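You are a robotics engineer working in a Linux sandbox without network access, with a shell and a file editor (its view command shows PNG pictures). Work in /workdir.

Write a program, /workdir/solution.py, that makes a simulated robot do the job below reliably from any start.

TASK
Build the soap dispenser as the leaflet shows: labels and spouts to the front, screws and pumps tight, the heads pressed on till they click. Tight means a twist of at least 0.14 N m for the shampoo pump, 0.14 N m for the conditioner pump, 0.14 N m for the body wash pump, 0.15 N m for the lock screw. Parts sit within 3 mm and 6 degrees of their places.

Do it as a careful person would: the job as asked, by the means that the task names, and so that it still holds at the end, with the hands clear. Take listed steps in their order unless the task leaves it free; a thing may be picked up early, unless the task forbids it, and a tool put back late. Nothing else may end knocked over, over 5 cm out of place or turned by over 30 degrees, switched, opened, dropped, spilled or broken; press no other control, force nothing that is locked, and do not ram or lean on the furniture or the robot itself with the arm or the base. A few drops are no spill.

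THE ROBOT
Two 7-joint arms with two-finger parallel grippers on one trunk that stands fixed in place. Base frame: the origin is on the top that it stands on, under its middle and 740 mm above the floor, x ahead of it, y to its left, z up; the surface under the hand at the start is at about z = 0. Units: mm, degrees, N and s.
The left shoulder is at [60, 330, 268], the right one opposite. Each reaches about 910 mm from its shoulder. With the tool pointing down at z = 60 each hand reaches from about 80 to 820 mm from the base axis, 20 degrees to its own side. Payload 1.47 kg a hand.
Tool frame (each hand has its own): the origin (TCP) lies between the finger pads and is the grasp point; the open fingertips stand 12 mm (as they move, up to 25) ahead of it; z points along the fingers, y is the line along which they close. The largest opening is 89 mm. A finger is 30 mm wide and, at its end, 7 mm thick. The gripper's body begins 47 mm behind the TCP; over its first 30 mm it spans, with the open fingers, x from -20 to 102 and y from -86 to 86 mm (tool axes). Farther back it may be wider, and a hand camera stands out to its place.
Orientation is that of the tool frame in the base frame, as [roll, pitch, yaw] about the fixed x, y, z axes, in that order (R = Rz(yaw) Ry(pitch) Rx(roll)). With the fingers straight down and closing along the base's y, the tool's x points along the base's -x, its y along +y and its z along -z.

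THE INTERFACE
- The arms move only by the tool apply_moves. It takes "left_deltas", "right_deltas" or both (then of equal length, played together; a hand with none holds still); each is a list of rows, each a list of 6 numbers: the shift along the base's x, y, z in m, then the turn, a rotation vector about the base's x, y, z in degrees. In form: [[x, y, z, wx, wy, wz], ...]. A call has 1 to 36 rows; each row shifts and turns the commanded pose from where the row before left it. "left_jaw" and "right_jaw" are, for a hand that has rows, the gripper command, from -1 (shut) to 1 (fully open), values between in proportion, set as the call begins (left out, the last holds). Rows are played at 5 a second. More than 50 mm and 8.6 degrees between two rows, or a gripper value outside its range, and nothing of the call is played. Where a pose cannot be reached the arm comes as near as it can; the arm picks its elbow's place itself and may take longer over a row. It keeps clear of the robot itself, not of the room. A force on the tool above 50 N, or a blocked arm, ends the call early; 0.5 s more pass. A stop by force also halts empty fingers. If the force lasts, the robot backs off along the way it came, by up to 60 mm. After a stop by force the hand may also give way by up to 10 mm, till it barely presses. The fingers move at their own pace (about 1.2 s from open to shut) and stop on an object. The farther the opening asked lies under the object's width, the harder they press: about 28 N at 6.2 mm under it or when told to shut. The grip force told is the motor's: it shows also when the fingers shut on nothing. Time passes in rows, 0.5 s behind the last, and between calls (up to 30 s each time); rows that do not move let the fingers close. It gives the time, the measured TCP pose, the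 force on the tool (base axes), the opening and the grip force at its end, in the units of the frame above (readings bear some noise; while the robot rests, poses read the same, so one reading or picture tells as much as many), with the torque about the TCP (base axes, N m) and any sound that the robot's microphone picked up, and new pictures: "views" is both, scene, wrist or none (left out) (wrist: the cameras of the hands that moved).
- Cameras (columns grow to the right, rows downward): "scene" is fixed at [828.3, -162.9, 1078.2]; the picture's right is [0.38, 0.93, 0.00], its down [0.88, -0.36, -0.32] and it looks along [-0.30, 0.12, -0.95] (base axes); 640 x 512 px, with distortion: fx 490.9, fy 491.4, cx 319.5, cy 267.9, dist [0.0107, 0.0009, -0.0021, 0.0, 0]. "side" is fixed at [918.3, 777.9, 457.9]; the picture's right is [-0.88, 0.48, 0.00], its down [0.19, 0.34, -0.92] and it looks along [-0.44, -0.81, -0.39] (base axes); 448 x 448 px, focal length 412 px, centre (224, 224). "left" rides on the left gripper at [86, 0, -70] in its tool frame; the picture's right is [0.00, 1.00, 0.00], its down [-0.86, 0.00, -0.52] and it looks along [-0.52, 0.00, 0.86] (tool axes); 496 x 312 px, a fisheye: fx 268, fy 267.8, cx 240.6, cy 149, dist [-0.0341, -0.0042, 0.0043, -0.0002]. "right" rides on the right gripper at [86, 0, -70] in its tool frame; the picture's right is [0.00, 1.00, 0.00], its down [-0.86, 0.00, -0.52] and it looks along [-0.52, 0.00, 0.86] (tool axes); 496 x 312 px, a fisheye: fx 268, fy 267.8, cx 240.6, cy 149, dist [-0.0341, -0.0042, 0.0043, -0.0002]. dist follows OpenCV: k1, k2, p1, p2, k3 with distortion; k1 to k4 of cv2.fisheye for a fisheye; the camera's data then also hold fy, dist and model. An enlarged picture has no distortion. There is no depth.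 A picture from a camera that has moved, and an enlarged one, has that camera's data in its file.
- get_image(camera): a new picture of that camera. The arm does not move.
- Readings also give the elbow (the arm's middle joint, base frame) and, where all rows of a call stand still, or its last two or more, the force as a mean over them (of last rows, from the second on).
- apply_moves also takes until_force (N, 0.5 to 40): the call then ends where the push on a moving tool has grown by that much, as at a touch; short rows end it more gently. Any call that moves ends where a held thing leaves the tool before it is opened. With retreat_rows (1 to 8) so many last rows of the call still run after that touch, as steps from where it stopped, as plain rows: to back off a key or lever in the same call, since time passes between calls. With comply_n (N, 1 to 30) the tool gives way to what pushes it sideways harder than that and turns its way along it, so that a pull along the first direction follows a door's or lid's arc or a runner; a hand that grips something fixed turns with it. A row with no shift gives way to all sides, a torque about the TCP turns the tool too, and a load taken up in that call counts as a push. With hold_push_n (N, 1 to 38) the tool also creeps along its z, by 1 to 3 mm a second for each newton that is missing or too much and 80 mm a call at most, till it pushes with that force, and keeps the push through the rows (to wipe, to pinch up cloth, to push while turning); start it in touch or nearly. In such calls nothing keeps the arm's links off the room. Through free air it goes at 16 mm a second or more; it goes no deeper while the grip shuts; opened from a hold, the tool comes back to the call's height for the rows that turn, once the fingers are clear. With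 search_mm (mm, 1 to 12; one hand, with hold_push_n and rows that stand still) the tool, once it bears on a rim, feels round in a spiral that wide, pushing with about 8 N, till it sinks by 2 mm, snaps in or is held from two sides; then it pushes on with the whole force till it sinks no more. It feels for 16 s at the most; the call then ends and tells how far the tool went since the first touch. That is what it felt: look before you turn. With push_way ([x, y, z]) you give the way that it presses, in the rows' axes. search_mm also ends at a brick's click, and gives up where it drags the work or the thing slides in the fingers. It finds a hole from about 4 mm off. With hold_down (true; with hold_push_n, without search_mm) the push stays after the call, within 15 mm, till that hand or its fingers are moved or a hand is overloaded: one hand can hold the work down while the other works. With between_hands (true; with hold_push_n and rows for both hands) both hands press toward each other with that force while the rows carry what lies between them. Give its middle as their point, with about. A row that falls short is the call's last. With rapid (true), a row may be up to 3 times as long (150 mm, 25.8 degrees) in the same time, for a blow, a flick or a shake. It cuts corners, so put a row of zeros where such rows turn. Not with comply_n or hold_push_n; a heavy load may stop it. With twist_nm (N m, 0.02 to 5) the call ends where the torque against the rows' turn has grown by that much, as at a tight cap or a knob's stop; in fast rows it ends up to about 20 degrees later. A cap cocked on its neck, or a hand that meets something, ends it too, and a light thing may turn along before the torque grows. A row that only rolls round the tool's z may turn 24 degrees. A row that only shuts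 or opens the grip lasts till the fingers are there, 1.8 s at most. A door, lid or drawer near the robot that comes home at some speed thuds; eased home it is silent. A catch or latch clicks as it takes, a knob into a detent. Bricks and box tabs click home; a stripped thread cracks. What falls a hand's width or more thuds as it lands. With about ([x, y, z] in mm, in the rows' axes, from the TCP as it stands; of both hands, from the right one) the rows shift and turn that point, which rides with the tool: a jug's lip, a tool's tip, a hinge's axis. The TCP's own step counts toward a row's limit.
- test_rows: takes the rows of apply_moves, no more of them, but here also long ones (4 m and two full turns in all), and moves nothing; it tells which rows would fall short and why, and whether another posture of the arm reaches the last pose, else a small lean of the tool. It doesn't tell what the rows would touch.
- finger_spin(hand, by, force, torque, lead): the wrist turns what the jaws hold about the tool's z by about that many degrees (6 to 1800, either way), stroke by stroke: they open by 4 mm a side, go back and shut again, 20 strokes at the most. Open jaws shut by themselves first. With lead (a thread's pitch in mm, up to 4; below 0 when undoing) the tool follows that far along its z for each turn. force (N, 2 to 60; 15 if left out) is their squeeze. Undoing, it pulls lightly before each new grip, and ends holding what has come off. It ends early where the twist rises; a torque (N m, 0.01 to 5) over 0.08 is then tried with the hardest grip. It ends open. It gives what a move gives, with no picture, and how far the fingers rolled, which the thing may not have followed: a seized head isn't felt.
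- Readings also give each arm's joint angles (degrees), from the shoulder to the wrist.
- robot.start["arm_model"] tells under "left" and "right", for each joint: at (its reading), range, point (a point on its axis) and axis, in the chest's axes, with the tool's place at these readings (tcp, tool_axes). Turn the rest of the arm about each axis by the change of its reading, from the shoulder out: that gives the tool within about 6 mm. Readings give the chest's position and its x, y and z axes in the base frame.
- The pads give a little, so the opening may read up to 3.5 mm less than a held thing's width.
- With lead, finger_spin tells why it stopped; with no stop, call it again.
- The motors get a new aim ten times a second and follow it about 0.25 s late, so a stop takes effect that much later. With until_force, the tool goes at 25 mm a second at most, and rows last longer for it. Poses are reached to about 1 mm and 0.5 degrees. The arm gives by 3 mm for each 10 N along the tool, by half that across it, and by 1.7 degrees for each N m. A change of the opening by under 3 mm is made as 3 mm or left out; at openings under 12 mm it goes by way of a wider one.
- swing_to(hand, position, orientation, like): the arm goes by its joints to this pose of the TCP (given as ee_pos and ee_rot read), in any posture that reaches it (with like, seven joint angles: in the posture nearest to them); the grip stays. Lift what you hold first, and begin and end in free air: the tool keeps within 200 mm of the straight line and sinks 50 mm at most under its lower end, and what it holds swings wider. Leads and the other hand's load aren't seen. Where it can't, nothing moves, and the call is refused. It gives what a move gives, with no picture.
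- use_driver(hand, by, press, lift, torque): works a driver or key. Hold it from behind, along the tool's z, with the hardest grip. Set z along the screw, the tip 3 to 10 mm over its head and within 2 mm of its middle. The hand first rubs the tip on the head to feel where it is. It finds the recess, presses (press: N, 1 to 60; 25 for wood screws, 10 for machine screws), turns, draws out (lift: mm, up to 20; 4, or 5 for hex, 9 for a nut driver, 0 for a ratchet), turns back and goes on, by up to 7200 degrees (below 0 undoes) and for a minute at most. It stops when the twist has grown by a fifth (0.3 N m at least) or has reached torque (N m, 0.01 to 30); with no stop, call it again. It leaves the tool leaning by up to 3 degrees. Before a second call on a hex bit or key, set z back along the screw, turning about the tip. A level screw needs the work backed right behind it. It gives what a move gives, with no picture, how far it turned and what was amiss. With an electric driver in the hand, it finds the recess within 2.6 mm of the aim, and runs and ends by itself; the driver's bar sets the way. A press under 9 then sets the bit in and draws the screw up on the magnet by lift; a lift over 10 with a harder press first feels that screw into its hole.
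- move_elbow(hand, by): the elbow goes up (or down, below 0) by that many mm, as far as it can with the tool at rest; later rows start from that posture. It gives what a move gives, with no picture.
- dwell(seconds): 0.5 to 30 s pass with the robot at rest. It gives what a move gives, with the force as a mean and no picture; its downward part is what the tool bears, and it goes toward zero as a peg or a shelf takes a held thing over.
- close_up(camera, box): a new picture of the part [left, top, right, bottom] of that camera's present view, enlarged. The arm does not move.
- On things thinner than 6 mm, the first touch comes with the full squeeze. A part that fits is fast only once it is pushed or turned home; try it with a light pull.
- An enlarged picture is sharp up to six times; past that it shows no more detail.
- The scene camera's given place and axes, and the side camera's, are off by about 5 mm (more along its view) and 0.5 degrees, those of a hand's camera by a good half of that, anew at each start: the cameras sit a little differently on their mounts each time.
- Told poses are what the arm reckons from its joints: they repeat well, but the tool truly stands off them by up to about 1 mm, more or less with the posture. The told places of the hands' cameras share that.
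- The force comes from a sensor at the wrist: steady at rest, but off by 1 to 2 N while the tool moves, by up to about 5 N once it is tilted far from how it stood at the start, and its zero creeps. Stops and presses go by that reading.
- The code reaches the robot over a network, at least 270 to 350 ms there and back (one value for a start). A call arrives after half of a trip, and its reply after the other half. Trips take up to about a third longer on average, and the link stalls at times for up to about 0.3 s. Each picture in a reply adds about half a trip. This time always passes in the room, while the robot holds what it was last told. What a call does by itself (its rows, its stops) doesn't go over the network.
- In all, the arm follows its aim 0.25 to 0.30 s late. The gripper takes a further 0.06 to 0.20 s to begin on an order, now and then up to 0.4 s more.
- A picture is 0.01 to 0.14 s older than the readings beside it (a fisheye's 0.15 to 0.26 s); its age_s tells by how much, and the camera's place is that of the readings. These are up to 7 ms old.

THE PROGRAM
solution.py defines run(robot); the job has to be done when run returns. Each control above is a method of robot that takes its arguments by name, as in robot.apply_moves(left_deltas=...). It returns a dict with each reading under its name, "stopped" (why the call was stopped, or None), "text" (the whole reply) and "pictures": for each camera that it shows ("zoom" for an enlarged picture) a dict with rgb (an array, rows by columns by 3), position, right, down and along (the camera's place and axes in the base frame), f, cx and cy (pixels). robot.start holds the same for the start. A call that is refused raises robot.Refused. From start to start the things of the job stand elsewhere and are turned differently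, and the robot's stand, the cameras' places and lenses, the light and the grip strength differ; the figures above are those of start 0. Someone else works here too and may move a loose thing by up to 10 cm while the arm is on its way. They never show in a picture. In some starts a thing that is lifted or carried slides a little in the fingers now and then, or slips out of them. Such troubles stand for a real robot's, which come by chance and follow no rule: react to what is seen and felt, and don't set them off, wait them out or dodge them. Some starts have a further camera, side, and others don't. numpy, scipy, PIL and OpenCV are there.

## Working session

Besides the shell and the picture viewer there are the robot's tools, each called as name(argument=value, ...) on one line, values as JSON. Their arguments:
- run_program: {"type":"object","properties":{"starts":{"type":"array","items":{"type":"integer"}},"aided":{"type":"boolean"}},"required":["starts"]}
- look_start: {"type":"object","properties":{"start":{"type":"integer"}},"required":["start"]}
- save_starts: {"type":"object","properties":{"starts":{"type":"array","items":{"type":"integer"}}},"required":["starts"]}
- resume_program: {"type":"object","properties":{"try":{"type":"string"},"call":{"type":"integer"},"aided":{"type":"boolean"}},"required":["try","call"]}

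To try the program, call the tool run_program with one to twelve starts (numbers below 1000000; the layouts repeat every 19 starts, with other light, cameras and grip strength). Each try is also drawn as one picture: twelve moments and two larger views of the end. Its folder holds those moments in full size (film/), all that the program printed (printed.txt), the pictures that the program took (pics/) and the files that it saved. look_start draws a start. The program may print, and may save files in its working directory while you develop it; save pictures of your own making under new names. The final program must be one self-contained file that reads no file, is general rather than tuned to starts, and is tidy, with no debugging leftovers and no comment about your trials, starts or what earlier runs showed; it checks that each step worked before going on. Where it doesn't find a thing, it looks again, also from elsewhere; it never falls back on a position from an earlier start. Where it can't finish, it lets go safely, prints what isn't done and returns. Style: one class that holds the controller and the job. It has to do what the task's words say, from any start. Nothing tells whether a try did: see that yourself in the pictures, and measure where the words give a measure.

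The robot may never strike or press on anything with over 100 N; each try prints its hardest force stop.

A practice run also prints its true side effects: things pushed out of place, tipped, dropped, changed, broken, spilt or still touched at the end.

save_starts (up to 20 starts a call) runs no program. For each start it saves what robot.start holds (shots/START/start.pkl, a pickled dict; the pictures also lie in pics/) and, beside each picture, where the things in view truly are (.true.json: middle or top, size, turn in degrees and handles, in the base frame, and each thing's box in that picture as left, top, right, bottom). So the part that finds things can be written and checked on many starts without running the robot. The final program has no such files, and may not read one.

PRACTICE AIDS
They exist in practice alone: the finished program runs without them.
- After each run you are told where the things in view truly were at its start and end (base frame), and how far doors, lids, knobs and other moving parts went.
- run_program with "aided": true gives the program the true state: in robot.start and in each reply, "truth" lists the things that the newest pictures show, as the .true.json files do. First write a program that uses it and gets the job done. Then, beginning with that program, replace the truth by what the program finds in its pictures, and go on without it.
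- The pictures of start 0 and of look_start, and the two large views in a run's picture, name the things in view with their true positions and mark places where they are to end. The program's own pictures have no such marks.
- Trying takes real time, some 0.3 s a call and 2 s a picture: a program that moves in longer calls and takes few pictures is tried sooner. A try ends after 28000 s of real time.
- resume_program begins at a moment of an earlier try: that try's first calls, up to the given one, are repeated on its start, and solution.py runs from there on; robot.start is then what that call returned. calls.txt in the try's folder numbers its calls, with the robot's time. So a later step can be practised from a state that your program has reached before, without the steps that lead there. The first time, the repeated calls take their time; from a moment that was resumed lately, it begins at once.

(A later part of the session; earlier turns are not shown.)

```bash
cd /workdir; cat src/e_robot.py
```

```text
# ---------------------------------------------------------------- the controller and the job

ATTEMPTS, ROUNDS = 3, 3  # tries of a step in a row, and how often it comes up
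CRUISE = 140.0            # the hands cross the table above the tallest loose part
SURE, CLEAR = 0.45, 0.68  # the agreement at which a fit counts, and at which one view is enough
TIGHT, FIRM = 0.24, 0.18  # the twist that screws and pumps get, and the least that will do, N m
DOWN = [0, 0, -1]

# Heights in the stand's frame: a screw's tip and a pump's foot as they meet the thread, and tight.
SCREW_SET, SCREW_TIGHT = 109.5, 103.0
PUMP_SET, PUMP_TIGHT = 27.0, 18.5
SCREW_LEAD, PUMP_LEAD = 1.0, 3.0
SOCKET = 10.0  # how deep a stem goes into its head

# Places to try round a seat, the likeliest first: a camera tells less along its view (x) than across.
PECKS = sorted(((i + j / 2, 0.87 * j, 0) for i, j in product(range(-5, 6), repeat=2)),
               key=lambda spot: math.hypot(spot[0] + 0.2, 1.6 * spot[1]))[:23]

# Grip: the part's pose in the tool's frame. It came from origin and goes to place: a pose in the
# frame of the target that it is mounted on or, with no target, a pose at which it is set aside.
Load = namedtuple("Load", "hand name grip width origin target place")

# The steps of one stage may be done in any order.
Step = namedtuple("Step", "stage what part action")


class Failed(Exception):
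    """A step did not work."""


class Stuck(Failed):
    """A step did not work, though all things are where they are known to be."""


class Builder:
    def __init__(self, robot):
        self.robot = robot
        self.state = robot.start
        self.lenses = robot.start["pictures"]
        self.mounts = {camera: np.eye(4) for camera in ("scene", *SIDES)}
        self.tools = {hand: self.reading(hand) for hand in SIDES}  # steadier than single readings
        self.tint = None
        self.places = {}   # the pose of every known thing that is not in a hand or on the stand
        self.mounted = {}  # the poses of the mounted parts in the stand's frame
        self.load = None
        self.clicked = False

    # ---- moving

    def call(self, control, **arguments):
        reply = getattr(self.robot, control)(**arguments)
        if "left_ee_pos" in reply:
            self.state = reply
        self.clicked |= bool(re.search("snap|click", str(reply.get("heard"))))
        return reply

    def reading(self, hand):
        pose = shift(*self.state[f"{hand}_ee_pos"])
        pose[:3, :3] = Rotation.from_euler("xyz", self.state[f"{hand}_ee_rot"], degrees=True).as_matrix()
        return pose

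    def gap(self, hand):
        return self.state[f"{hand}_finger_gap"]

    def play(self, hand, rows, opening=None, **options):
        """Plays rows (mm and degrees) in as many calls as it takes; tells whether all were played."""
        aim = self.tools[hand]
        for row in rows:
            aim = shift(*(aim[:3, 3] + row[:3])) @ turn(*row[3:]) @ shift(*-aim[:3, 3]) @ aim
        rows = (np.array(rows) / [1000, 1000, 1000, 1, 1, 1]).tolist()
        if opening is not None:
            options[f"{hand}_jaw"] = float(np.clip(opening / 44.5 - 1, -1, 1))
        for first in range(0, len(rows), 36):
            stopped = self.call("apply_moves", **{f"{hand}_deltas": rows[first:first + 36]}, **options)["stopped"]
            if stopped:
                break
        self.tools[hand] = self.reading(hand) if stopped or differ(aim, self.reading(hand), 1.8, 0.8) else aim
        if self.load and opening is None and not self.grips(self.load.hand, self.load.width):
            name, near = self.load.name, apart(self.held()[1], self.destination()) < 20
            self.places[name], self.load = self.destination() if near else self.load.origin, None
            raise Failed(f"the {name} slipped out of the fingers")
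        return not stopped

    def grips(self, hand, width):
        return abs(self.gap(hand) - width) <= (2 if width < 8 else 4)

    def move(self, hand, *poses, step=40.0, rate=8.4, rest=2, **options):
        """Goes through the poses in straight lines and rests."""
        rows, start = [], self.tools[hand]
        for pose in poses:
            way = pose[:3, 3] - start[:3, 3]
            twist = Rotation.from_matrix(pose[:3, :3] @ start[:3, :3].T).as_rotvec(degrees=True)
            count = max(1, math.ceil(max(np.linalg.norm(way) / step, np.linalg.norm(twist) / rate)))
            rows += [np.append(way, twist) / count] * count
            start = pose
        return self.play(hand, rows + [np.zeros(6)] * rest, **options)

    def reach(self, hand, *poses, **options):
        """Goes through free air to the last of the poses, and makes sure that it got there."""
        for way in (poses, poses[-1:]):
            if not self.move(hand, *way, **options):
                raise Failed(f"the {hand} hand was stopped: {self.state['stopped']}")
            if not differ(self.tools[hand], poses[-1], 1, 0.5):
                return
        raise Failed(f"the {hand} hand does not reach {poses[-1][:3, 3].round()}")

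    def rise(self, hand, height, step=12.0, **options):
        return self.move(hand, shift(z=height) @ self.tools[hand], step=step, rest=0, **options)

    def lower(self, hand, goal, force=4.0, step=1.5, beyond=2.0):
        """Goes down to a pose and a little farther, till it touches; gives how far above it that was."""
        self.move(hand, shift(z=-beyond) @ goal, step=step, rest=1, until_force=force)
        return self.reading(hand)[2, 3] - goal[2, 3]

    def peck(self, hand, goal, spot, lift):
        """Goes up a little and down again to a spot beside the goal; gives how far above it that touched."""
        aim, height = shift(*apply(turn(z=tool_yaw(goal)), spot)) @ goal, self.tools[hand][2, 3] + lift
        self.move(hand, shift(z=lift) @ self.tools[hand], shift(z=height - aim[2, 3]) @ aim, step=3, rest=1)
        return self.lower(hand, aim, 3, step=1.0)

    def press(self, hand, force):
        self.move(hand, shift(z=-34) @ self.tools[hand], step=1.2, until_force=force)
        self.note("click", force, self.state.get("heard"))

    def jaws(self, hand, opening):
        self.play(hand, np.zeros((3, 6)), opening)

    def travel(self, hand, goal, opening=None, stay_high=False):
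        """Goes to a pose over everything in the way, with the other arm aside."""
        for other in SIDES:
            if other != hand:
                self.park(other)
        self.cross(hand, goal, opening, stay_high)

    def berth(self, hand):
        return shift(330, 540 * SIDES[hand], 330) @ downward(38 * SIDES[hand])

    def park(self, hand):
        """Takes a hand aside, and unwinds its arm if that has flipped over."""
        if differ(self.tools[hand], self.berth(hand), 30, 20):
            self.cross(hand, self.berth(hand), stay_high=True)
        if np.abs(np.subtract(self.state[f"{hand}_joint angles"], POSTURE)).max() > 110:
            self.call("swing_to", hand=hand, position=self.state[f"{hand}_ee_pos"],
                      orientation=self.state[f"{hand}_ee_rot"], like=POSTURE)
            self.tools[hand] = self.reading(hand)

    def cross(self, hand, goal, opening=None, stay_high=False):
        """Goes up, over and down to a pose, turning the way that suits the wrist."""
        self.raise_elbow(hand)
        start = self.tools[hand]
        wound = SIDES[hand] * self.state[f"{hand}_joint angles"][6]
        wound += wrap(wrist_turn(hand, start) - wound)
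        spin = wrist_turn(hand, goal) - wound + wrap(bearing(hand, goal) - bearing(hand, start))
        lean = Rotation.from_matrix(start[:3, :3].T @ (turn(z=-spin) @ goal)[:3, :3]).as_rotvec(degrees=True)
        count = max(1, math.ceil(max(apart(start, goal) / 39, (abs(spin) + np.linalg.norm(lean)) / 8.2)))
        poses = []
        for share in np.linspace(0, 1, count + 1):
            pose = turn(z=share * spin) @ start @ turn(*(share * lean))
            pose[:3, 3] = start[:3, 3] + share * (goal[:3, 3] - start[:3, 3])
            poses.append(pose)
        needs = self.safe_heights(hand, poses, opening, CRUISE if apart(start, goal) > 90 else 0)
        for pose, need in zip(poses, np.minimum(np.maximum.accumulate(needs), np.maximum.accumulate(needs[::-1])[::-1])):
            pose[2, 3] = need
        self.reach(hand, *poses, *([] if stay_high else [goal]), step=48, opening=opening)

    def raise_elbow(self, hand):
        """Keeps the elbow over the arm's line, or the shoulder would wind itself up."""
        aside = apply(turn(z=-bearing(hand, self.tools[hand])), self.state[f"{hand}_elbow"] - shoulder(hand))[1]
        if abs(aside) > 85:
            self.call("move_elbow", hand=hand, by=100)
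            self.tools[hand] = self.reading(hand)

    def safe_heights(self, hand, poses, opening, lowest):
        """For each pose the TCP's height at which the hand and its load pass over the things nearby."""
        local = [surface(gripper(round(gap))) for gap in (self.gap(hand), opening) if gap is not None]
        margin = 15
        if self.load and self.load.hand == hand:
            local, margin = [*local, apply(self.load.grip, surface(model_of(self.load.name)))], 30
        near, broad = (relief(self.obstacles(), by) for by in (25, 60))
        heights = []
        for pose in poses:
            points = apply(pose, np.vstack(local))
            heights.append(pose[2, 3] + max(0, margin - headroom(near, points).min(), lowest - points[:, 2].min(),
                                            60 - headroom(broad, arm_line(hand, pose)).min()))
        return np.array(heights)

    # ---- what is where

    def pose_of(self, name):
        return self.places["stand"] @ self.mounted[name] if name in self.mounted else self.places[name]

    def world(self, *without):
        """The known things outside the hands as models and poses."""
        return [(model_of(name), self.pose_of(name)) for name in (*self.places, *self.mounted) if name not in without]

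    def looks(self, name):
        """The model that a thing is fitted by, and what it stands for: the stand goes with its large parts."""
        parts = [part for part in self.mounted if name == "stand" and kind_of(part) in ("flask", "yoke")]
        model = model_of(name)
        for part in parts:
            x, y, z = self.mounted[part][:3, 3].round(1)
            model += tuple(solid._replace(x=solid.x + x, y=solid.y + y, low=solid.low + z, high=solid.high + z)
                           for solid in model_of(part))
        return model, [name, *parts]

    def on_tray(self, point):
        return any((np.abs(apply(inv(self.places[tray]), point)[:2]) < (137, 132)).all()
                   for tray in TRAYS if tray in self.places)

    def obstacles(self, without=None):
        """The known things, and the room behind and beside the trays, which the hands leave alone."""
        things = self.world(without)
        if all(tray in self.places for tray in TRAYS):
            (back, _), (right, left) = self.area(*TRAYS, margin=25)
            behind = tuple(Solid(28, left - right, 1, 0, 40 * k, 14 - 28 * k, (left + right) / 2) for k in range(1, 8))
            beside = tuple(Solid(500, 200, 1, 0, 120, 100, y) for y in (right - 105, left + 105))
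            things.append((behind + beside, shift(back)))
        return things

    def area(self, *names, margin):
        """The bounds in x and in y of some things."""
        points = np.vstack([apply(self.pose_of(name), surface(model_of(name))) for name in names])
        return tuple(zip(points.min(0)[:2] - margin, points.max(0)[:2] + margin))

    def nearer_hand(self, pose):
        return "left" if pose[1, 3] > 0 else "right"

    # ---- seeing

    def look(self, camera, *things, margin):
        """A view that shows the things (models and poses) and a margin round them as large as it can."""
        points = np.vstack([apply(pose, surface(grown(model, margin))) for model, pose in things])
        lens = self.lenses[camera]
        told = self.tools[camera] @ CAMERA if camera in SIDES else camera_pose(lens)
        pixels = project(lens, points, told @ self.mounts[camera])
        size = np.array(lens["rgb"].shape[1::-1])
        low, high = np.clip(pixels.min(0), 0, size), np.clip(pixels.max(0), 0, size)
        if camera in SIDES and (high - low).max() > size[1]:
            picture = self.call("get_image", camera=camera)["pictures"][camera]
        else:
            half = np.maximum((high - low) / 2, size[0] / 12)
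            middle = np.clip((low + high) / 2, half, size - half)
            box = [int(round(value)) for value in (*(middle - half), *(middle + half))]
            picture = self.call("close_up", camera=camera, box=box)["pictures"]["zoom"]
            picture = shrunk(picture, np.linalg.norm(points.mean(0) - told[:3, 3]) / picture["f"] / 0.12)
        if camera not in SIDES:
            return make_view(picture, self.mounts[camera])
        self.tools[camera] = camera_pose(picture) @ inv(CAMERA)
        hand = grown(gripper(round(self.gap(camera)))[:-2], 1.2)
        return make_view(picture, self.mounts[camera], [(hand, self.tools[camera])])

    def look_from(self, hand, yaw, ahead, height, model, pose, margin):
        """A view of a thing from the side toward yaw, with the tool so far that way and so high."""
        points = apply(pose, surface(model))
        middle = (points.min(0) + points.max(0)) / 2
        arm = apply(flat(*middle, yaw), [ahead, 0, 0])[:2] - shoulder(hand)[:2]
        place = shoulder(hand)[:2] + arm * min(1, 655 / np.linalg.norm(arm))
        self.travel(hand, shift(*place, height) @ downward(yaw), stay_high=True)
        return self.look(hand, (model, pose), margin=margin)

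    def overview(self):
        """The table as the scene camera sees it with both arms aside, in three enlarged views."""
        for hand in SIDES:
            self.park(hand)
        return [self.look("scene", ((Solid(420, 400, 1, 0, 100),), shift(510, y)), margin=0) for y in (-340, 0, 340)]

    def scout(self, area):
        """An area of the table as the hand cameras see it from high above."""
        (back, front), (right, left) = area
        views = []
        for y in np.linspace(right + 90, left - 90, math.ceil((left - right) / 240)):
            pose = shift((back + front) / 2, y)
            views.append(self.look_from(self.nearer_hand(pose), 0, 90, 290, RIM, pose, 100))
        return views

    def find(self, views, name, part, area):
        """The best place for a thing in the views, and how well they bear it out."""
        model, fits = self.looks(name)[0], []
        if name in TRAYS:
            frames = [frame for each in search(views, part, area, self.tint, 3) for frame in turned(each, 90)]
        elif upright(part.posture):
            frames = search(views, part, area, self.tint, 7)
        else:
            frames = [each for each in search(views, part, area, self.tint, 25)
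                      if any(in_sight(view, apply(each, [[0, 0, part.level]]), self.world(name))[0] for view in views)]
< truncated lines 288-704 >
...its socket, then for where it drops lower than that."""
        rim = self.peck(self.load.hand, goal, (0, 5.5, 0), 0)
        self.note("rim", round(rim, 1))
        self.rise(self.load.hand, 3, step=3)
        return self.peck_in(goal, rim - drop)

    def draw_in(self, push, force, hinge, tilt):
        """Draws the held part against a side of its seat and tilts it about a hinge in its own frame."""
        hand = self.load.hand
        self.move(hand, shift(*push) @ self.tools[hand], step=1.0, until_force=force)
        level = stepped(self.tools[hand], self.held()[1] @ hinge, (0, 0, 0, *tilt))
        return any(self.move(hand, level, rate=2, until_force=4) for _ in range(2))

    def tip_in(self, goal, within):
        """Dips one edge or corner of the held part into its seat, draws it against the sides and lays it flat."""
        hand, name, grip, width = self.load[:4]
        (angle, edge, way, slope, end), reliefs = TIPPING[name], self.reliefs()
        rim = goal @ grip @ shift(z=HANDLING[name].depth)
        lengthwise, crosswise = rim[:3, 0], rim[:3, 1]

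        def tipped(side, along, height):
            return self.tool_for(rim @ shift(end + along - slope, side * (edge + 4 * way), height)
                                 @ turn(x=-side * angle) @ turn(y=slope) @ shift(-end, -side * edge))

        def effort(side):
            tool = tipped(side, 0, 4)
            return (min(strain(hand, tool, round(width), 5, reliefs), 50)
                    + np.linalg.norm(arm_line(hand, tool)[0] - shoulder(hand)) / 200)

        side = min((-1, 1), key=effort)
        corner = shift(end, side * edge)
        for along, past in ((0, 2.7), (-1.3, 3.3), (1.3, 3.3), (-2.6, 4), (2.6, 4), (0, 4.5)):
            self.move(hand, tipped(side, along, 4), step=3)
            short = self.lower(hand, tipped(side, along, -4.5), 3, step=1.0, beyond=0)
            self.note("dipped", name, side, along, round(short, 1))
            inside = short < 2.3
            if inside and slope:
                inside = self.draw_in((slope + past - along) * lengthwise, 2.5, corner, (0, -slope, 0))
                along = (self.held()[1] - rim)[:3, 3] @ lengthwise - 0.5
            if inside and self.draw_in(-side * way * (3.2 + past) * crosswise, 8, corner, (side * angle, 0, 0)):
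                short = self.lower(hand, shift(*along * lengthwise) @ goal, 5)
                self.note("short", name, np.array([along, 0.0]), round(short, 1))
                if short < within:
                    return True
            self.rise(hand, rim[2, 3] + 3 - apply(self.held()[1], surface(model_of(name)))[:, 2].min(), step=3)
        return False

    def insert(self, depth):
        """Brings the held part into its seat, which it enters by this depth."""
        kind = kind_of(self.load.name)
        way_in = {"grid": self.tip_in, "yoke": self.tip_in, "flask": self.rub_in, "head": self.slip_on}.get(kind, self.peck_in)
        if not way_in(self.align(depth), HANDLING[kind].within):
            raise Stuck(f"the {self.load.name} does not go into its place")

    def fetch(self, name, target, seat):
        """Gets a part into a hand in a grip that takes it to its seat."""
        for _ in range(5):
            if not self.load:
                if kind_of(name) == "flask" and upright(self.places[name]):
                    self.face_front(name)
                self.take(name, target, seat)
            if self.load.target:
                return
            self.set_down(self.load.place)
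        raise Failed(f"the {name} does not come into the right grip")

    def release(self):
        """Leaves the held part in its seat; tells which hand held it."""
        self.mounted[self.load.name] = inv(self.places["stand"]) @ self.destination()
        return self.let_go()

    def confirm(self, hand, name):
        """Makes sure that a part sits in its seat."""
        seat, kind = self.mounted[name], kind_of(name)
        view = self.look(hand, (model_of(name), self.pose_of(name)), margin=10)
        score = self.measure([view], name, (3, 3, 2, 0, 0, 0 if HANDLING[kind].period == 30 else 20 if kind == "head" else 3))
        self.note("seated", name, round(score, 2), inv(seat) @ self.mounted[name])
        if score < SURE + 0.1 or differ(self.mounted[name], seat, 6, 6):
            self.places[name] = self.places["stand"] @ self.mounted.pop(name)
            self.examine(name)
            if differ(self.places[name], self.places["stand"] @ seat, 4.5, 6):
                raise Stuck(f"the {name} does not sit in its place")
            del self.places[name]
        self.mounted[name] = seat

    # ---- the steps

    def mount(self, name, seat, target="stand"):
        """Puts a part into its seat, a pose in the target's frame."""
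        self.fetch(name, target, seat)
        self.insert(HANDLING[kind_of(name)].depth)
        self.confirm(self.release(), name)

    def set_screw(self, name):
        """Puts a screw into the free post that is farther from the screws' tray."""
        if not self.load and name not in self.places:
            self.find_screws()
        seats = [shift(side * POST_X, 0, SCREW_SET - POST_TOP) for side in (-1, 1)]
        seat = max((seat for seat in seats if all(apart(self.mounted["yoke"] @ seat, self.mounted[screw]) > 20
                                                  for screw in SCREWS if screw in self.mounted)),
                   key=lambda seat: apart(self.pose_of("yoke") @ seat, shift(*shoulder(self.nearer_hand(self.places["pump tray"])))))
        self.mount(name, seat, "yoke")

    def spin(self, hand, left, first):
        """Turns a pump that has so far left to go, gently at first; tells whether it resists the twist."""
        stopped = self.call("finger_spin", hand=hand, by=1150, lead=float(np.clip(left / 3, 0.1, PUMP_LEAD)),
                            force=15 if first else 60, torque=TIGHT)["stopped"] or ""
        self.tools[hand] = self.reading(hand)
        reached = re.search(r"about ([\d.]+) N m", stopped)
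        return float(reached[1]) >= FIRM if reached else "torque asked" in stopped

    def wring(self, hand, left, first):
        """Turns a screw that has so far left to go, with the fingertips just over the yoke; tells whether it resists."""
        width, stroke = HANDLING["screw"].width, SCREW_LEAD * 220 / 360
        self.lower(hand, shift(z=-left) @ self.tools[hand], 3, step=1.0, beyond=4)
        self.rise(hand, 0.8)
        for count in range(round(left / stroke) + 4):
            self.jaws(hand, width + 5.5)
            back = 11 if count else 6
            self.play(hand, [(0, 0, stroke / back, 0, 0, 20)] * back)
            self.jaws(hand, 0)
            if not self.grips(hand, width):
                raise Failed("the fingers did not close on the screw")
            if not self.play(hand, [(0, 0, -stroke / 11, 0, 0, -20)] * 11, twist_nm=FIRM):
                firm = "torque" in self.state["stopped"]
                self.play(hand, [(0, 0, 0, 0, 0, -8)] * 4, twist_nm=FIRM)  # on till the pads slip on the head
                return firm
        return False

    def upright_hand(self, name, hold):
        """The hand that best reaches a mounted part from straight above."""
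        pose, reliefs = self.pose_of(name), self.reliefs(name)
        return min(SIDES, key=lambda hand: strain(hand, flat(*pose[:3, 3], bearing(hand, pose)) @ hold.pose,
                                                  hold.opening, 30, reliefs))

    def sight(self, hand, name, hold):
        """Measures the stand and a screw or pump in it from two sides; gives the tool's pose to hold that."""
        views = []
        for spin in (-65, 0):
            pose = self.pose_of(name)
            self.travel(hand, flat(*pose[:3, 3] + [0, 0, 45], bearing(hand, pose) + spin) @ hold.pose, hold.opening)
            if not views:
                self.expect([self.look(hand, (STAND, self.places["stand"]), margin=10)], "stand", (6, 6, 0, 0, 0, 3))
            views.append(self.look(hand, (model_of(name)[1:], self.pose_of(name)), margin=12))
        self.expect(views, name, (3, 3, 7, 0, 0, 0))
        return flat(*self.pose_of(name)[:3, 3], bearing(hand, pose)) @ hold.pose

    def tighten(self, name, tight, twist):
        """Turns a screw or a pump with the fingers till its foot is down at this height and it resists."""
        hold = min(holds(kind_of(name)), key=lambda each: each.pose[2, 2])
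        hand, firm = self.upright_hand(name, hold), False
        for count in range(6):
            tool = self.sight(hand, name, hold)
            left = self.mounted[name][2, 3] - tight
            self.note("left", name, round(left, 1), firm)
            if firm and left < 2:
                self.mounted[name][2, 3] = tight
                return
            self.reach(hand, shift(z=40) @ tool, shift(z=30) @ tool, rest=0)
            if self.lower(hand, tool, step=4, beyond=0) > 3:
                raise Failed(f"the fingers met something over the {name}")
            firm = twist(hand, max(left, 0), count == 0)
            self.mounted[name][2, 3] = max(tight, self.mounted[name][2, 3] + self.tools[hand][2, 3] - tool[2, 3])
            self.jaws(hand, hold.opening)
            self.rise(hand, 45)
        raise Stuck(f"the {name} does not turn tight")

    def fasten(self, name):
        """Turns a screw tight in its post."""
        if name not in self.mounted:
            self.set_screw(name)
        self.tighten(name, SCREW_TIGHT, self.wring)

    def fit_pump(self, colour):
        """Screws a pump into its flask."""
        name = f"{colour} pump"
        if name not in self.mounted:
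            self.mount(name, shift(z=PUMP_SET - PLATE), f"{colour} flask")
        self.tighten(name, PUMP_TIGHT, self.spin)

    def press_top(self, name, force):
        """Presses on a head with the fingertips, which stand a little apart to keep it level."""
        hold = Hold(grasp((0, 0, 23), 0, 0, 12), 12, 12, 0)
        hand, pose = self.upright_hand(name, hold), self.pose_of(name)
        tool = flat(*pose[:3, 3], bearing(hand, pose)) @ hold.pose
        self.travel(hand, shift(z=35) @ tool, hold.opening)
        self.reach(hand, shift(z=SOCKET) @ tool, step=10)
        self.press(hand, force)
        self.reach(hand, shift(z=35) @ tool, step=10)
        self.confirm(hand, name)

    def press_head(self, colour):
        """Presses a head on its pump with the spout to the front: in the grip and, if need be, from above."""
        name, pump = f"{colour} head", f"{colour} pump"
        if name not in self.mounted:
            self.mounted[pump] = shift(*self.mounted[pump][:3, 3])
            self.fetch(name, pump, flat(0, 0, STEM_TOP - SOCKET, -90))
            self.clicked = False
            self.insert(SOCKET)
            self.press(self.load.hand, 30)
            self.confirm(self.release(), name)
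        for force in (32, 40):
            if not self.clicked:
                self.press_top(name, force)
        if not self.clicked:
            raise Stuck(f"the {name} does not click")

    def steps(self):
        """The steps in the leaflet's order."""
        yield Step(1, "finding the parts", None, self.survey)
        yield Step(2, "the drip pan", "pan", partial(self.mount, "pan", shift(0, PAN_Y, PLATE)))
        yield Step(3, "the drip grid", "grid", partial(self.mount, "grid", shift(0, PAN_Y, PLATE + PAN_FLOOR)))
        for k, colour in enumerate(COLOURS):
            pocket = shift((k - 1) * POCKET_PITCH, POCKET_Y, PLATE)
            yield Step(4, f"the {colour} flask", f"{colour} flask", partial(self.mount, f"{colour} flask", pocket))
        yield Step(5, "the yoke", "yoke", partial(self.mount, "yoke", shift(0, POCKET_Y, POST_TOP)))
        for screw in SCREWS:
            yield Step(6.1, f"the {screw}", screw, partial(self.set_screw, screw))
        for screw in SCREWS:
            yield Step(6.2, f"tightening the {screw}", screw, partial(self.fasten, screw))
        for colour in COLOURS:
            yield Step(7, f"the {colour} pump", f"{colour} pump", partial(self.fit_pump, colour))
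        for colour in COLOURS:
            yield Step(8, f"the {colour} head", f"{colour} head", partial(self.press_head, colour))

    def withdraw(self):
        """Takes the hands up from whatever they were at."""
        self.call("dwell", seconds=0.5)
        for hand in SIDES:
            self.tools[hand] = self.reading(hand)
            if not (self.load and self.load.hand == hand) and self.state[f"{hand}_gripper_force"] > 5:
                self.jaws(hand, opening_for(self.gap(hand)))
            if self.tools[hand][2, 3] < 260:
                self.rise(hand, 25, step=5, until_force=8)

    def recover(self, needed):
        """Looks over the table anew for all that is loose, and above all for the part that is needed."""
        views = self.overview()
        for name in PARTS:
            if name in self.places and name != needed:
                self.locate(views, name)
        if needed in SCREWS:
            self.places.pop(needed, None)
        elif needed not in self.mounted and not self.load:
            self.seek(views, needed)

    def attempt(self, step, lost):
        """Does a step, trying again where it goes wrong; tells whether it is done."""
        for attempt in range(ATTEMPTS):
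            try:
                if attempt:
                    self.withdraw()
                if lost and step.part:
                    self.recover(step.part)
                step.action()
                return True
            except (Failed, self.robot.Refused) as failure:
                print(f"{step.what}: {failure}")
                self.note("FAILED", step.what, failure)
                lost = not isinstance(failure, Stuck)
        return False

    def clear(self):
        """Puts back what a hand still holds, and takes the hands aside."""
        try:
            self.withdraw()
            if self.load:
                self.set_down(self.load.origin)
            for hand in SIDES:
                self.park(hand)
        except (Failed, self.robot.Refused) as failure:
            print(f"clearing the hands: {failure}")

    def build(self):
        steps, failures = list(self.steps()), Counter()
        while steps:
            step = min((step for step in steps if step.stage == steps[0].stage),
                       key=lambda step: (failures[step.what], self.hemmed_in(step.part)))
            if failures[step.what] == ROUNDS:
                break
            if self.attempt(step, lost=failures[step.what] > 0):
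                steps.remove(step)
                continue
            failures[step.what] += 1
            self.clear()
            if self.load:
                break
        self.clear()
        print("Not done: " + ", ".join(step.what for step in steps) if steps else "The dispenser is built.")


def run(robot):
    Builder(robot).build()
```

```bash
cd /workdir; sed -n 288,520p src/e_robot.py
```

```text
            frames = [frame for each in frames[:5] or [shift()] for frame in turned(each, 180)]
        frames = [flat(*frame[:2, 3], part.floor * self.on_tray(frame[:3, 3]), yaw_of(frame)) for frame in frames]
        if name in self.places and upright(self.places[name]) == upright(part.posture):
            frames.append(self.places[name] @ inv(part.posture))
        for frame in frames:
            if name in FIXTURES:
                pose, score = fit(views, model, frame, (4, 4, 9, 0, 0, 1.5), step=2.0)
                pose = flat(*pose[:2, 3], 0, yaw_of(pose))
            elif upright(part.posture):
                pose, score = fit(views, model, frame, (4.5, 4.5, 0, 0, 0, 4 * bool(part.period)), step=1.5)
            else:
                pose, score = fit(views, model, frame @ part.posture, (6, 6, 0, 0, 6, 5), step=1.5, pivot=frame)
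            if part.colour:
                score *= min(1, colour_share(views, part, pose, self.tint) / 0.3)
            fits.append((pose, score * self.vacant(name, pose)))
        self.note("find", name, fits)
        return best_of(fits)

    def vacant(self, name, pose):
        """Whether no other thing of its like is known to lie at this pose."""
        like = FIXTURES if name in FIXTURES else ("stand", *LONG_PARTS)
        return name not in like or all(apart(self.places[other], pose) > (150 if name in FIXTURES else 30)
                                       for other in like if other != name and other in self.places)

    def locate(self, views, name):
        """Finds a thing in the views, first on the trays; tells whether it did."""
        searches = [] if name in FIXTURES else [(PARTS[name], self.area(*TRAYS, margin=0))]
        searches += [(parts[name], TABLE) for parts in (PARTS, FALLEN) if name in parts]
        pose, score = None, 0
        for part, area in searches:
            if score < CLEAR and (found := self.find(views, name, part, area))[1] > score + 0.04:
                pose, score = found
        if score > SURE:
            self.places[name] = pose
        return score > SURE

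    def seek(self, views, name):
        """Finds a thing in the views or else with the hand cameras."""
        if not self.locate(views, name) and not self.locate(self.scout(((330, 690), (-540, 540))), name):
            raise Failed(f"the {name} is not to be found")

    def survey(self):
        """Finds everything but the screws, and how the cameras sit."""
        views = self.overview()
        for name in FIXTURES:
            self.seek(views, name)
        self.calibrate("scene", FIXTURES, [views], 9)
        rough, self.tint = self.places["stand"], table_tint(views, self.places["stand"])
        for hand in SIDES:
            stand = self.places["stand"]
            close = [self.look_from(hand, bearing(hand, stand) + spin, 40, height, STAND, stand, 10)
                     for spin, height in ((-115, 175), (-40, 215), (40, 165), (115, 190))]
            self.places["stand"] = fit(close, STAND, stand, (24, 24, 0, 0, 0, 3), step=3.0)[0]
            self.calibrate(hand, ["stand"], [[view] for view in close], 8)
        correction = self.places["stand"] @ inv(rough)
        for view in views:
            view["pose"] = correction @ view["pose"]
        self.mounts["scene"] = inv(views[0]["told"]) @ views[0]["pose"]
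        for name in TRAYS:
            self.places[name] = correction @ self.places[name]
        for name in PARTS:
            if name not in FIXTURES:
                self.seek(views, name)

    def calibrate(self, camera, names, groups, span):
        """Finds how a camera sits from things on the table; each group of views is from one place."""
        for spans, step in (((span, span, span, 0, 0, 1), 2.0), ((1, 1, 1, 0, 0, 0.5), 1.0)):
            sightings = []
            for name in names:
                model, seen = model_of(name), []
                for views in groups:
                    pose = fit(views, model, self.places[name], spans, step=step)[0]
                    view = max(views, key=lambda each: len(visible_edges(each, model, pose, 8.0)[0]))
                    seen.append((view, refine(views, model, pose, pose, (2, 2, 2, 1, 1, 1))))
                sightings.append((model, seen))
            self.mounts[camera], poses = calibrate(sightings)
            self.places.update(zip(names, poses))
            for view in sum(groups, []):
                view["pose"] = view["told"] @ self.mounts[camera]
        scores = [agreement(views, STAND, self.places["stand"]) for views in groups]
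        self.note("calibrated", camera, self.mounts[camera], self.places["stand"], scores)
        if min(scores) < SURE:
            raise Failed(f"the {camera} camera does not show the stand where it was")

    def note(self, *arguments):
        pass

    def find_screws(self):
        """Finds the screws that are not yet mounted, standing or lying."""
        for name in SCREWS:
            self.places.pop(name, None)
        missing, found = [name for name in SCREWS if name not in self.mounted], []
        block, area = apply(self.places["pump tray"], [*BLOCK, 17]), self.area(*FIXTURES, margin=45)
        from_above = partial(self.scout, self.area(*TRAYS, margin=0))
        for views, reach in ((self.overview, 70), (self.overview, 1000), (from_above, 70), (from_above, 1000)):
            spots = dark_spots(views(), area, block, reach, self.world(), self.tint)
            for spot in spots[(np.abs(apply(inv(self.places["stand"]), spots))[:, :2] > (112, 56)).any(1)][:5]:
                if all(apart(shift(*spot), pose @ shift(z=12)) > 15 for pose in found):
                    pose, score = self.inspect(spot)
                    if score > SURE:
                        found.append(pose)
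                    self.places.update(zip(missing, sorted(found, key=lean_of)))
                    if len(found) == len(missing):
                        return
        raise Failed("a screw is not to be found")

    def inspect(self, spot):
        """The pose of a screw on the floor near a spot as seen from two sides, and how well it is borne out."""
        spot = shift(*spot[:2], TRAY_FLOOR * self.on_tray(spot))
        hand = self.nearer_hand(shift(y=100) @ spot)
        views = [self.look_from(hand, bearing(hand, spot) + spin, 10, 75, (rod(60, 0, 26),), spot, 4) for spin in (-60, 60)]
        if apart(spot, self.places["pump tray"]) < 170:
            self.measure(views, "pump tray", (4, 4, 0, 0, 0, 0.3))
        pose, score = fit_screw(views, spot, self.world())
        self.note("inspect", pose, score)
        return pose, score

    def view_round(self, name, pose):
        """A part's pose near this one as seen from two sides, and how well it is borne out."""
        model, others, is_round = model_of(name), self.world(name), HANDLING[kind_of(name)].period == 30
        if upright(pose):
            pivot = flat(*apply(pose, [0, 0, model[-1].high]), yaw_of(pose))
            tilt, spin, slack, starts = 3, 5 * (not is_round), 4, [pose]
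        else:
            pivot = flat(*apply(pose @ inv(LYING[kind_of(name)]), [0, 0, 20]), heading(pose[:, 2]))
            tilt, spin, slack, starts = 6, 5, 4 * (not is_round), [pose]
            if not is_round:  # a flask may lie on an edge, or the other way round
                starts = [pose @ shift(z=52.7) @ turn(x=flip) @ turn(z=roll) @ shift(z=-52.7)
                          for flip in (0, 180) for roll in (0, -12, 12)]
        hand, top = self.nearer_hand(pivot), apply(pose, surface(model))[:, 2].max()
        views = [self.look_from(hand, bearing(hand, pivot) + side, 35, top + 75, model, pose, 20) for side in (-55, 55)]
        poses = [fit(views, model, start, (12, 12, 12, 0, tilt, spin), others, 2.0, pivot)[0] for start in starts]
        poses = [refine(views, model, each, pivot, (2, 2, 2, slack, 4, spin), others) for each in poses]
        return best_of((each, agreement(views, model, each, others)) for each in poses)

    def examine(self, name):
        """Measures a part from two sides, in case it is higher, lower or more aslant than was thought."""
        pose = self.places[name]
        if name in SCREWS and pose[2, 3] < 50:
            pose, score = self.inspect(apply(self.places.pop(name), [0, 0, 12]))
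        else:
            pose, score = self.view_round(name, pose)
            self.note("examined", name, pose, score)
            if lean_of(pose) < 1.5:
                pose = flat(*pose[:3, 3], yaw_of(pose))
        if score < SURE:
            raise Failed(f"the {name} is not where it should be")
        self.places[name] = pose

    def face_front(self, name):
        """Turns a flask's known pose so that its front is the side with the label."""
        hand = self.nearer_hand(self.places[name])
        *faces, last = sorted(turned(self.places[name], 90), key=lambda pose: pose[0, 1])
        for pose in faces:
            view = self.look_from(hand, yaw_of(pose) - 90, 45, 185, FLASK, pose, 10)
            pose, score = fit([view], FLASK, pose, (8, 8, 0, 0, 0, 4), self.world(name))
            if score < SURE:
                raise Failed(f"the {name} is not where it was")
            if shows_label(view, pose):
                break
        else:
            pose = last
        self.places[name] = pose

    def measure(self, views, name, spans):
        """Corrects a thing's known pose if the views show it near there; tells how well they do."""
        model, names = self.looks(name)
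        others = self.world(*names) + ([self.held()] if self.load else [])
        pose, score = fit(views, model, self.pose_of(name), spans, others, max(1.0, max(spans[:3]) / 7))
        if score > SURE and name in self.mounted:
            self.mounted[name] = inv(self.places["stand"]) @ pose
        elif score > SURE:
            self.places[name] = pose
        return score

    def expect(self, views, name, spans):
        if self.measure(views, name, spans) < SURE:
            raise Failed(f"the {name} is not where it should be")

    def check_load(self, view, widely):
        """Measures how the held part sits in the fingers, where it may have slid."""
        hand, name, grip, width = self.load[:4]
        model, pose, others = model_of(name), self.tools[hand] @ grip, self.world()
        pads = flat(*apply(self.tools[hand], [0, 0, fingertip(width) - 5]), tool_yaw(self.tools[hand]))
        if kind_of(name) == "head":  # it may turn between the pads
            pose = fit([view], model, pose, (0.5, 0.5, 0, 0, 0, 25), others)[0]
        snug = (1.0, 0.5, 0.15, 0.4, 0.6, 0.5)
        pose, score = fit([view], model, pose, snug, others, pivot=pads)
        steps = [(0, 0, z, 0, tilt, 0) for z in (0, -12, -24) for tilt in (0, -12, 12)] if widely else [np.zeros(6)]
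        slid, better = best_of(fit([view], model, stepped(pose, pads, step), (2, 0.4, 6, 0.3, 6, 0.3), others, 1.2, pads)
                               for step in steps)
        if name not in SCREWS and better > max(score + 0.08, CLEAR) and differ(pose, slid, 1.5, 2.5):
            self.note("slid", name, inv(pose) @ slid, score, better)
            pose, score = slid, better
        # Most parts sit in the fingers just as they were measured before, unless they clearly moved.
        moved = np.linalg.norm(apply(pose - self.tools[hand] @ grip, surface(model)), axis=1).max()
        self.note("moved", round(moved, 1))
        if score > SURE and (moved > 2.8 or name in SCREWS):
            self.load = self.load._replace(grip=inv(self.tools[hand]) @ pose)

    # ---- planning

    def reliefs(self, without=None):
        return [relief(self.obstacles(without), margin) for margin in (0.4, 3.5, 55)]

    def strains(self, name, options, poses, reliefs):
        """For each hand and hold, the least strain with the part at one of the poses, and that pose."""
        rise = min(HANDLING[kind_of(name)].depth, 109 if kind_of(name) == "pump" else 21) + 35
        table = np.array([[strain(hand, pose @ hold.pose, hold.opening, rise, reliefs) for pose in poses]
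                          for hand, hold in options])
        return table.min(1), [poses[index] for index in table.argmin(1)]

    def ease(self, name, pose, reliefs):
        """The least strain with which a part at this pose can be gripped."""
        options = [(hand, hold) for hand in SIDES for hold in holds(kind_of(name))]
        return self.strains(name, options, turned(pose, HANDLING[kind_of(name)].period), reliefs)[0].min()

    def hemmed_in(self, name):
        return name in self.places and self.ease(name, self.places[name], self.reliefs(name)) == np.inf

    def spare_places(self, name):
        """Poses on free floor in and between the trays at which a part may be set aside; each with its equals."""
        kind, near, places = kind_of(name), relief(self.world(name), 22), []
        period = HANDLING[kind].period
        for x, y in product(*(np.arange(low, high, 38) for low, high in self.area(*TRAYS, margin=-35))):
            spot = shift(x, y, TRAY_FLOOR * self.on_tray((x, y, 0)))
            postures = [turned(pose, period) for pose in turned(spot, 30)[:period // 30] if kind != "pump"]
            if not upright(self.places[name]) or name in SCREWS:
                postures += [[pose @ LYING[kind]] for pose in turned(spot, 30)]
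            places += [poses for poses in postures
                       if ground(near, apply(poses[0], surface(model_of(name)))).max() <= spot[2, 3] + 1]
        return places
```

```bash
cd /workdir; sed -n 520,706p src/e_robot.py
```

```text
    def plan(self, name, seats):
        """How to carry a part to one of its equal seats, setting it aside to grip it anew if need be.

        Gives the hand, the hold, the part's pose for it, where to carry it, and whether that is aside.
        """
        kind, reliefs = kind_of(name), self.reliefs(name)
        options = [(hand, hold) for hand in SIDES for hold in holds(kind)]
        takes, starts = self.strains(name, options, turned(self.places[name], HANDLING[kind].period), reliefs)
        costs, goals = self.strains(name, options, seats, reliefs)
        extras = np.array([hold.cost for _, hold in options])
        costs, aside = costs + extras, np.zeros(len(options), bool)
        if kind != "pump":  # a lying flask or screw is first stood up
            costs[[lean_of(hold.pose) < 155 for _, hold in options]] = np.inf
        if (takes + costs).min() == np.inf and takes.min() < np.inf:
            useful = np.flatnonzero((takes + extras <= np.sort(takes + extras)[:10].max()) & (takes < np.inf)
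                                    | (costs < np.inf) | (extras < 0.5))
            options, starts, goals = ([each[index] for index in useful] for each in (options, starts, goals))
            takes, extras, costs, aside = (each[useful] for each in (takes, extras, costs, aside))
            spare = [self.strains(name, options, poses, reliefs) for poses in self.spare_places(name)]
            table = np.array([strains + apart(poses[0], self.places[name]) / 800 for strains, poses in spare])
            table = table.reshape(-1, len(options))
            for _ in range(2):
                via = table + (table + costs).min(1, keepdims=True) + extras + 20
                for index in np.flatnonzero(via.min(0, initial=np.inf) < costs):
                    place = via[:, index].argmin()
                    costs[index], goals[index], aside[index] = via[place, index], spare[place][1][index], True
        best = np.argmin(takes + costs)
        self.note("plan", name, options[best], takes[best], costs[best], starts[best], goals[best], aside[best])
        if takes[best] + costs[best] == np.inf:
            raise Failed(f"there is no way to grip the {name}")
        hand, hold = options[best]
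        if strain(hand, starts[best] @ hold.pose, opening_for(hold.width), 35, reliefs) < takes[best] + 0.3:
            hold = hold._replace(opening=opening_for(hold.width))
        return hand, hold, starts[best], goals[best], aside[best]

    # ---- taking and placing

    def approach(self, name, seats, span):
        """Brings the hand that suits over a part and measures it within span; gives the score and the plan."""
        hand, hold, pose, goal, aside = self.plan(name, seats)
        self.places[name], model, tool = pose, model_of(name), pose @ hold.pose
        over = apply(pose, surface(model))[:, 2].max() + 25 - apply(tool, surface(gripper(hold.opening)))[:, 2].min()
        self.travel(hand, shift(z=over) @ tool, hold.opening)
        spin = 0 if HANDLING[kind_of(name)].period == 30 and upright(pose) else 5
        score = self.measure([self.look(hand, (model, pose), margin=11)], name, (span, span, 0, 0, 0, spin))
        return score * (apart(pose, self.places[name]) < 4), (hand, hold, over, goal, aside)

    def take(self, name, target, seat):
        """Picks a part up so that it can go to its seat, a pose in the target's frame."""
        frame = self.pose_of(target)
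        seats = turned(frame @ seat, HANDLING[kind_of(name)].period)
        stray = not upright(self.places[name]) or name in SCREWS and self.places[name][2, 3] < 50
        score, plan = (0, None) if stray else self.approach(name, seats, 8)
        if score < CLEAR:
            if name in LONG_PARTS:  # moved along itself, it would look much the same from so near
                self.seek(self.overview(), name)
            self.examine(name)
            for _ in range(3):
                if name in SCREWS and not upright(self.places[name]) and self.hemmed_in(name):
                    self.shove(name)
            plan = self.approach(name, seats, 1.5)[1]
        hand, hold, over, goal, aside = plan
        tool = self.places[name] @ hold.pose
        self.reach(hand, shift(z=over - 3) @ tool, shift(z=over - 18) @ tool, step=15, rest=0)
        if self.lower(hand, shift(z=3) @ tool, 6, step=5, beyond=0) > 3 or self.lower(hand, tool, 3, 1, beyond=0) > 2.5:
            raise Failed(f"the fingers met something over the {name}")
        self.jaws(hand, 0)
        if not self.grips(hand, hold.width):
            raise Failed(f"the fingers did not close on the {name}")
        origin = self.places.pop(name)
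        self.load = Load(hand, name, inv(self.tools[hand]) @ origin, hold.width, origin,
                         *((None, goal) if aside else (target, inv(frame) @ goal)))
        if not self.rise(hand, 20, step=5, until_force=7):
            self.move(hand, tool, step=2)
            self.places[name] = origin
            self.let_go()
            raise Failed(f"the {name} does not come free")
        if HANDLING[kind_of(name)].depth > 30:
            self.rise(hand, HANDLING[kind_of(name)].depth - 10)

    def shove(self, name):
        """Pushes a lying screw with one finger, sideways or back, to where it can be gripped."""
        reliefs, pose, hand = self.reliefs(name), self.places[name], self.nearer_hand(self.places["pump tray"])
        options = [(np.inf, None, None, None, None)]
        for spin, distance, aside in product(range(0, 181, 15), (15, 30, 45), (0, -1, 1, -2, 2)):
            frame = flat(*(pose @ inv(LYING["screw"]))[:3, 3], yaw_of(self.places["pump tray"]) + spin)
            if ground(reliefs[0], apply(frame, [[x, 0, 0] for x in range(distance + 5)])).max() > frame[2, 3] + 1:
                continue
            rear = apply(inv(frame) @ pose, surface(SCREW))[:, 0].min() - 5
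            ways = []
            for gap, side, way, pitch, roll in product((14, 28), (-1, 1), (-1, 1), (0, 15, 30), (0, 15)):
                finger = turn(x=-roll * side) @ grasp((0, -side * (gap + 7) / 2, 0), 90 - 90 * way, -way * pitch, gap, way * CORNER)
                start, end = (frame @ shift(rear + x, aside, 8.4) @ finger for x in (-3, distance))
                ways.append((sum(strain(hand, tool, gap, 30, reliefs) for tool in (start, end)), gap, start, end))
            cost, *way = min(ways, key=lambda each: each[0])
            push = shift(*distance * frame[:3, 0])
            if cost < np.inf:
                options.append((cost + min(self.ease(name, push @ pose, reliefs), 20) - distance / 30 + abs(aside) / 4,
                                *way, push))
        cost, gap, start, end, push = min(options, key=lambda option: option[0])
        self.note("shove", cost, hand, gap, start, end)
        if cost == np.inf:
            raise Failed(f"there is no way to free the {name}")
        self.travel(hand, shift(z=35) @ start, gap)
        if self.lower(hand, start, 3, step=3, beyond=0) < 3:
            self.move(hand, shift(z=self.tools[hand][2, 3] - start[2, 3]) @ end, step=3, until_force=8)
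        self.rise(hand, 30)
        self.places[name] = push @ pose
        self.examine(name)

    def tool_for(self, pose):
        """The tool's pose that brings the held part to this pose."""
        return pose @ inv(self.load.grip)

    def held(self):
        return model_of(self.load.name), self.tools[self.load.hand] @ self.load.grip

    def destination(self):
        return self.pose_of(self.load.target) @ self.load.place if self.load.target else self.load.place

    def let_go(self):
        """Opens the hand that holds a part and takes it up; tells which hand that is."""
        hand, width, self.load = self.load.hand, self.load.width, None
        self.jaws(hand, opening_for(width))
        self.rise(hand, 45)
        return hand

    def set_down(self, place):
        """Stands or lays the held part on a free place."""
        hand, name = self.load[:2]
        self.travel(hand, self.tool_for(shift(z=40) @ place))
        self.check_load(self.look(hand, self.held(), margin=15), widely=True)
        self.reach(hand, self.tool_for(shift(z=8) @ place), step=10, rest=0)
        if self.lower(hand, self.tool_for(place), 2.5, step=1.0, beyond=4) > 6:
            raise Failed(f"the {name} met something as it was set down")
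        self.places[name] = place
        self.let_go()

    def align(self, depth):
        """Brings the held part close over its seat; gives the tool's pose for that seat."""
        hand, target = self.load.hand, self.load.target
        self.travel(hand, self.tool_for(shift(z=depth + 35) @ self.destination()))
        view = self.look(hand, self.held(), (STAND, self.places["stand"]), margin=12)
        self.check_load(view, widely=True)
        self.expect([view], "stand", (6, 6, 0, 0, 0, 2))
        goal = self.tool_for(self.destination())
        self.reach(hand, shift(z=depth + 30) @ goal, shift(z=depth + 14) @ goal, step=10, rest=0)
        if self.lower(hand, shift(z=min(depth + 4, 26)) @ goal, step=5, beyond=0) > 4:
            raise Stuck(f"the {self.load.name} met something over its place")
        view = self.look(hand, self.held(), (model_of(self.load.name), self.destination()), margin=14)
        self.check_load(view, widely=False)
        self.measure([view], target, (1.5, 1.5, 0, 0, 0, 0.5 if target == "stand" else 0))
        return self.tool_for(self.destination())

    def peck_in(self, goal, within):
        """Lowers the held part till the tool is this near its goal, trying round about where it catches."""
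        centre, spots, catch = np.zeros(3), list(PECKS), -np.inf
        while spots:
            spot = centre + 0.9 * np.array(spots.pop(0))
            short = self.peck(self.load.hand, goal, spot, 1.8 * (catch > 0))
            self.note("short", self.load.name, spot[:2], round(short, 1))
            if short < within:
                return True
            if short < catch - 3:  # through one hole and on the rim of the next
                centre, spots = spot, PECKS[1:]
            catch = short if catch < 0 else min(catch, short)
        return False

    def rub_in(self, goal, within):
        """Lowers the held part till the tool is this near its goal, feeling round under a push where it catches."""
        hand, depth = self.load.hand, HANDLING[kind_of(self.load.name)].depth
        for spin in (0, -1, 1):
            aim = self.tool_for(goal @ self.load.grip @ turn(z=spin))
            self.move(hand, shift(z=depth + 3) @ aim, step=3, rest=1)
            if self.lower(hand, aim, 3, step=1.0) > within:
                self.play(hand, np.zeros((3, 6)), hold_push_n=8, search_mm=3, push_way=DOWN)
            self.note("short", self.load.name, np.array([spin, 0.0]), round(self.reading(hand)[2, 3] - goal[2, 3], 1))
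            if self.reading(hand)[2, 3] - goal[2, 3] < within:
                return True
            self.rise(hand, 8, step=3)
        return False

    def slip_on(self, goal, drop):
        """Feels how high a held head stands beside its socket, then for where it drops lower than that."""
        rim = self.peck(self.load.hand, goal, (0, 5.5, 0), 0)
        self.note("rim", round(rim, 1))
```

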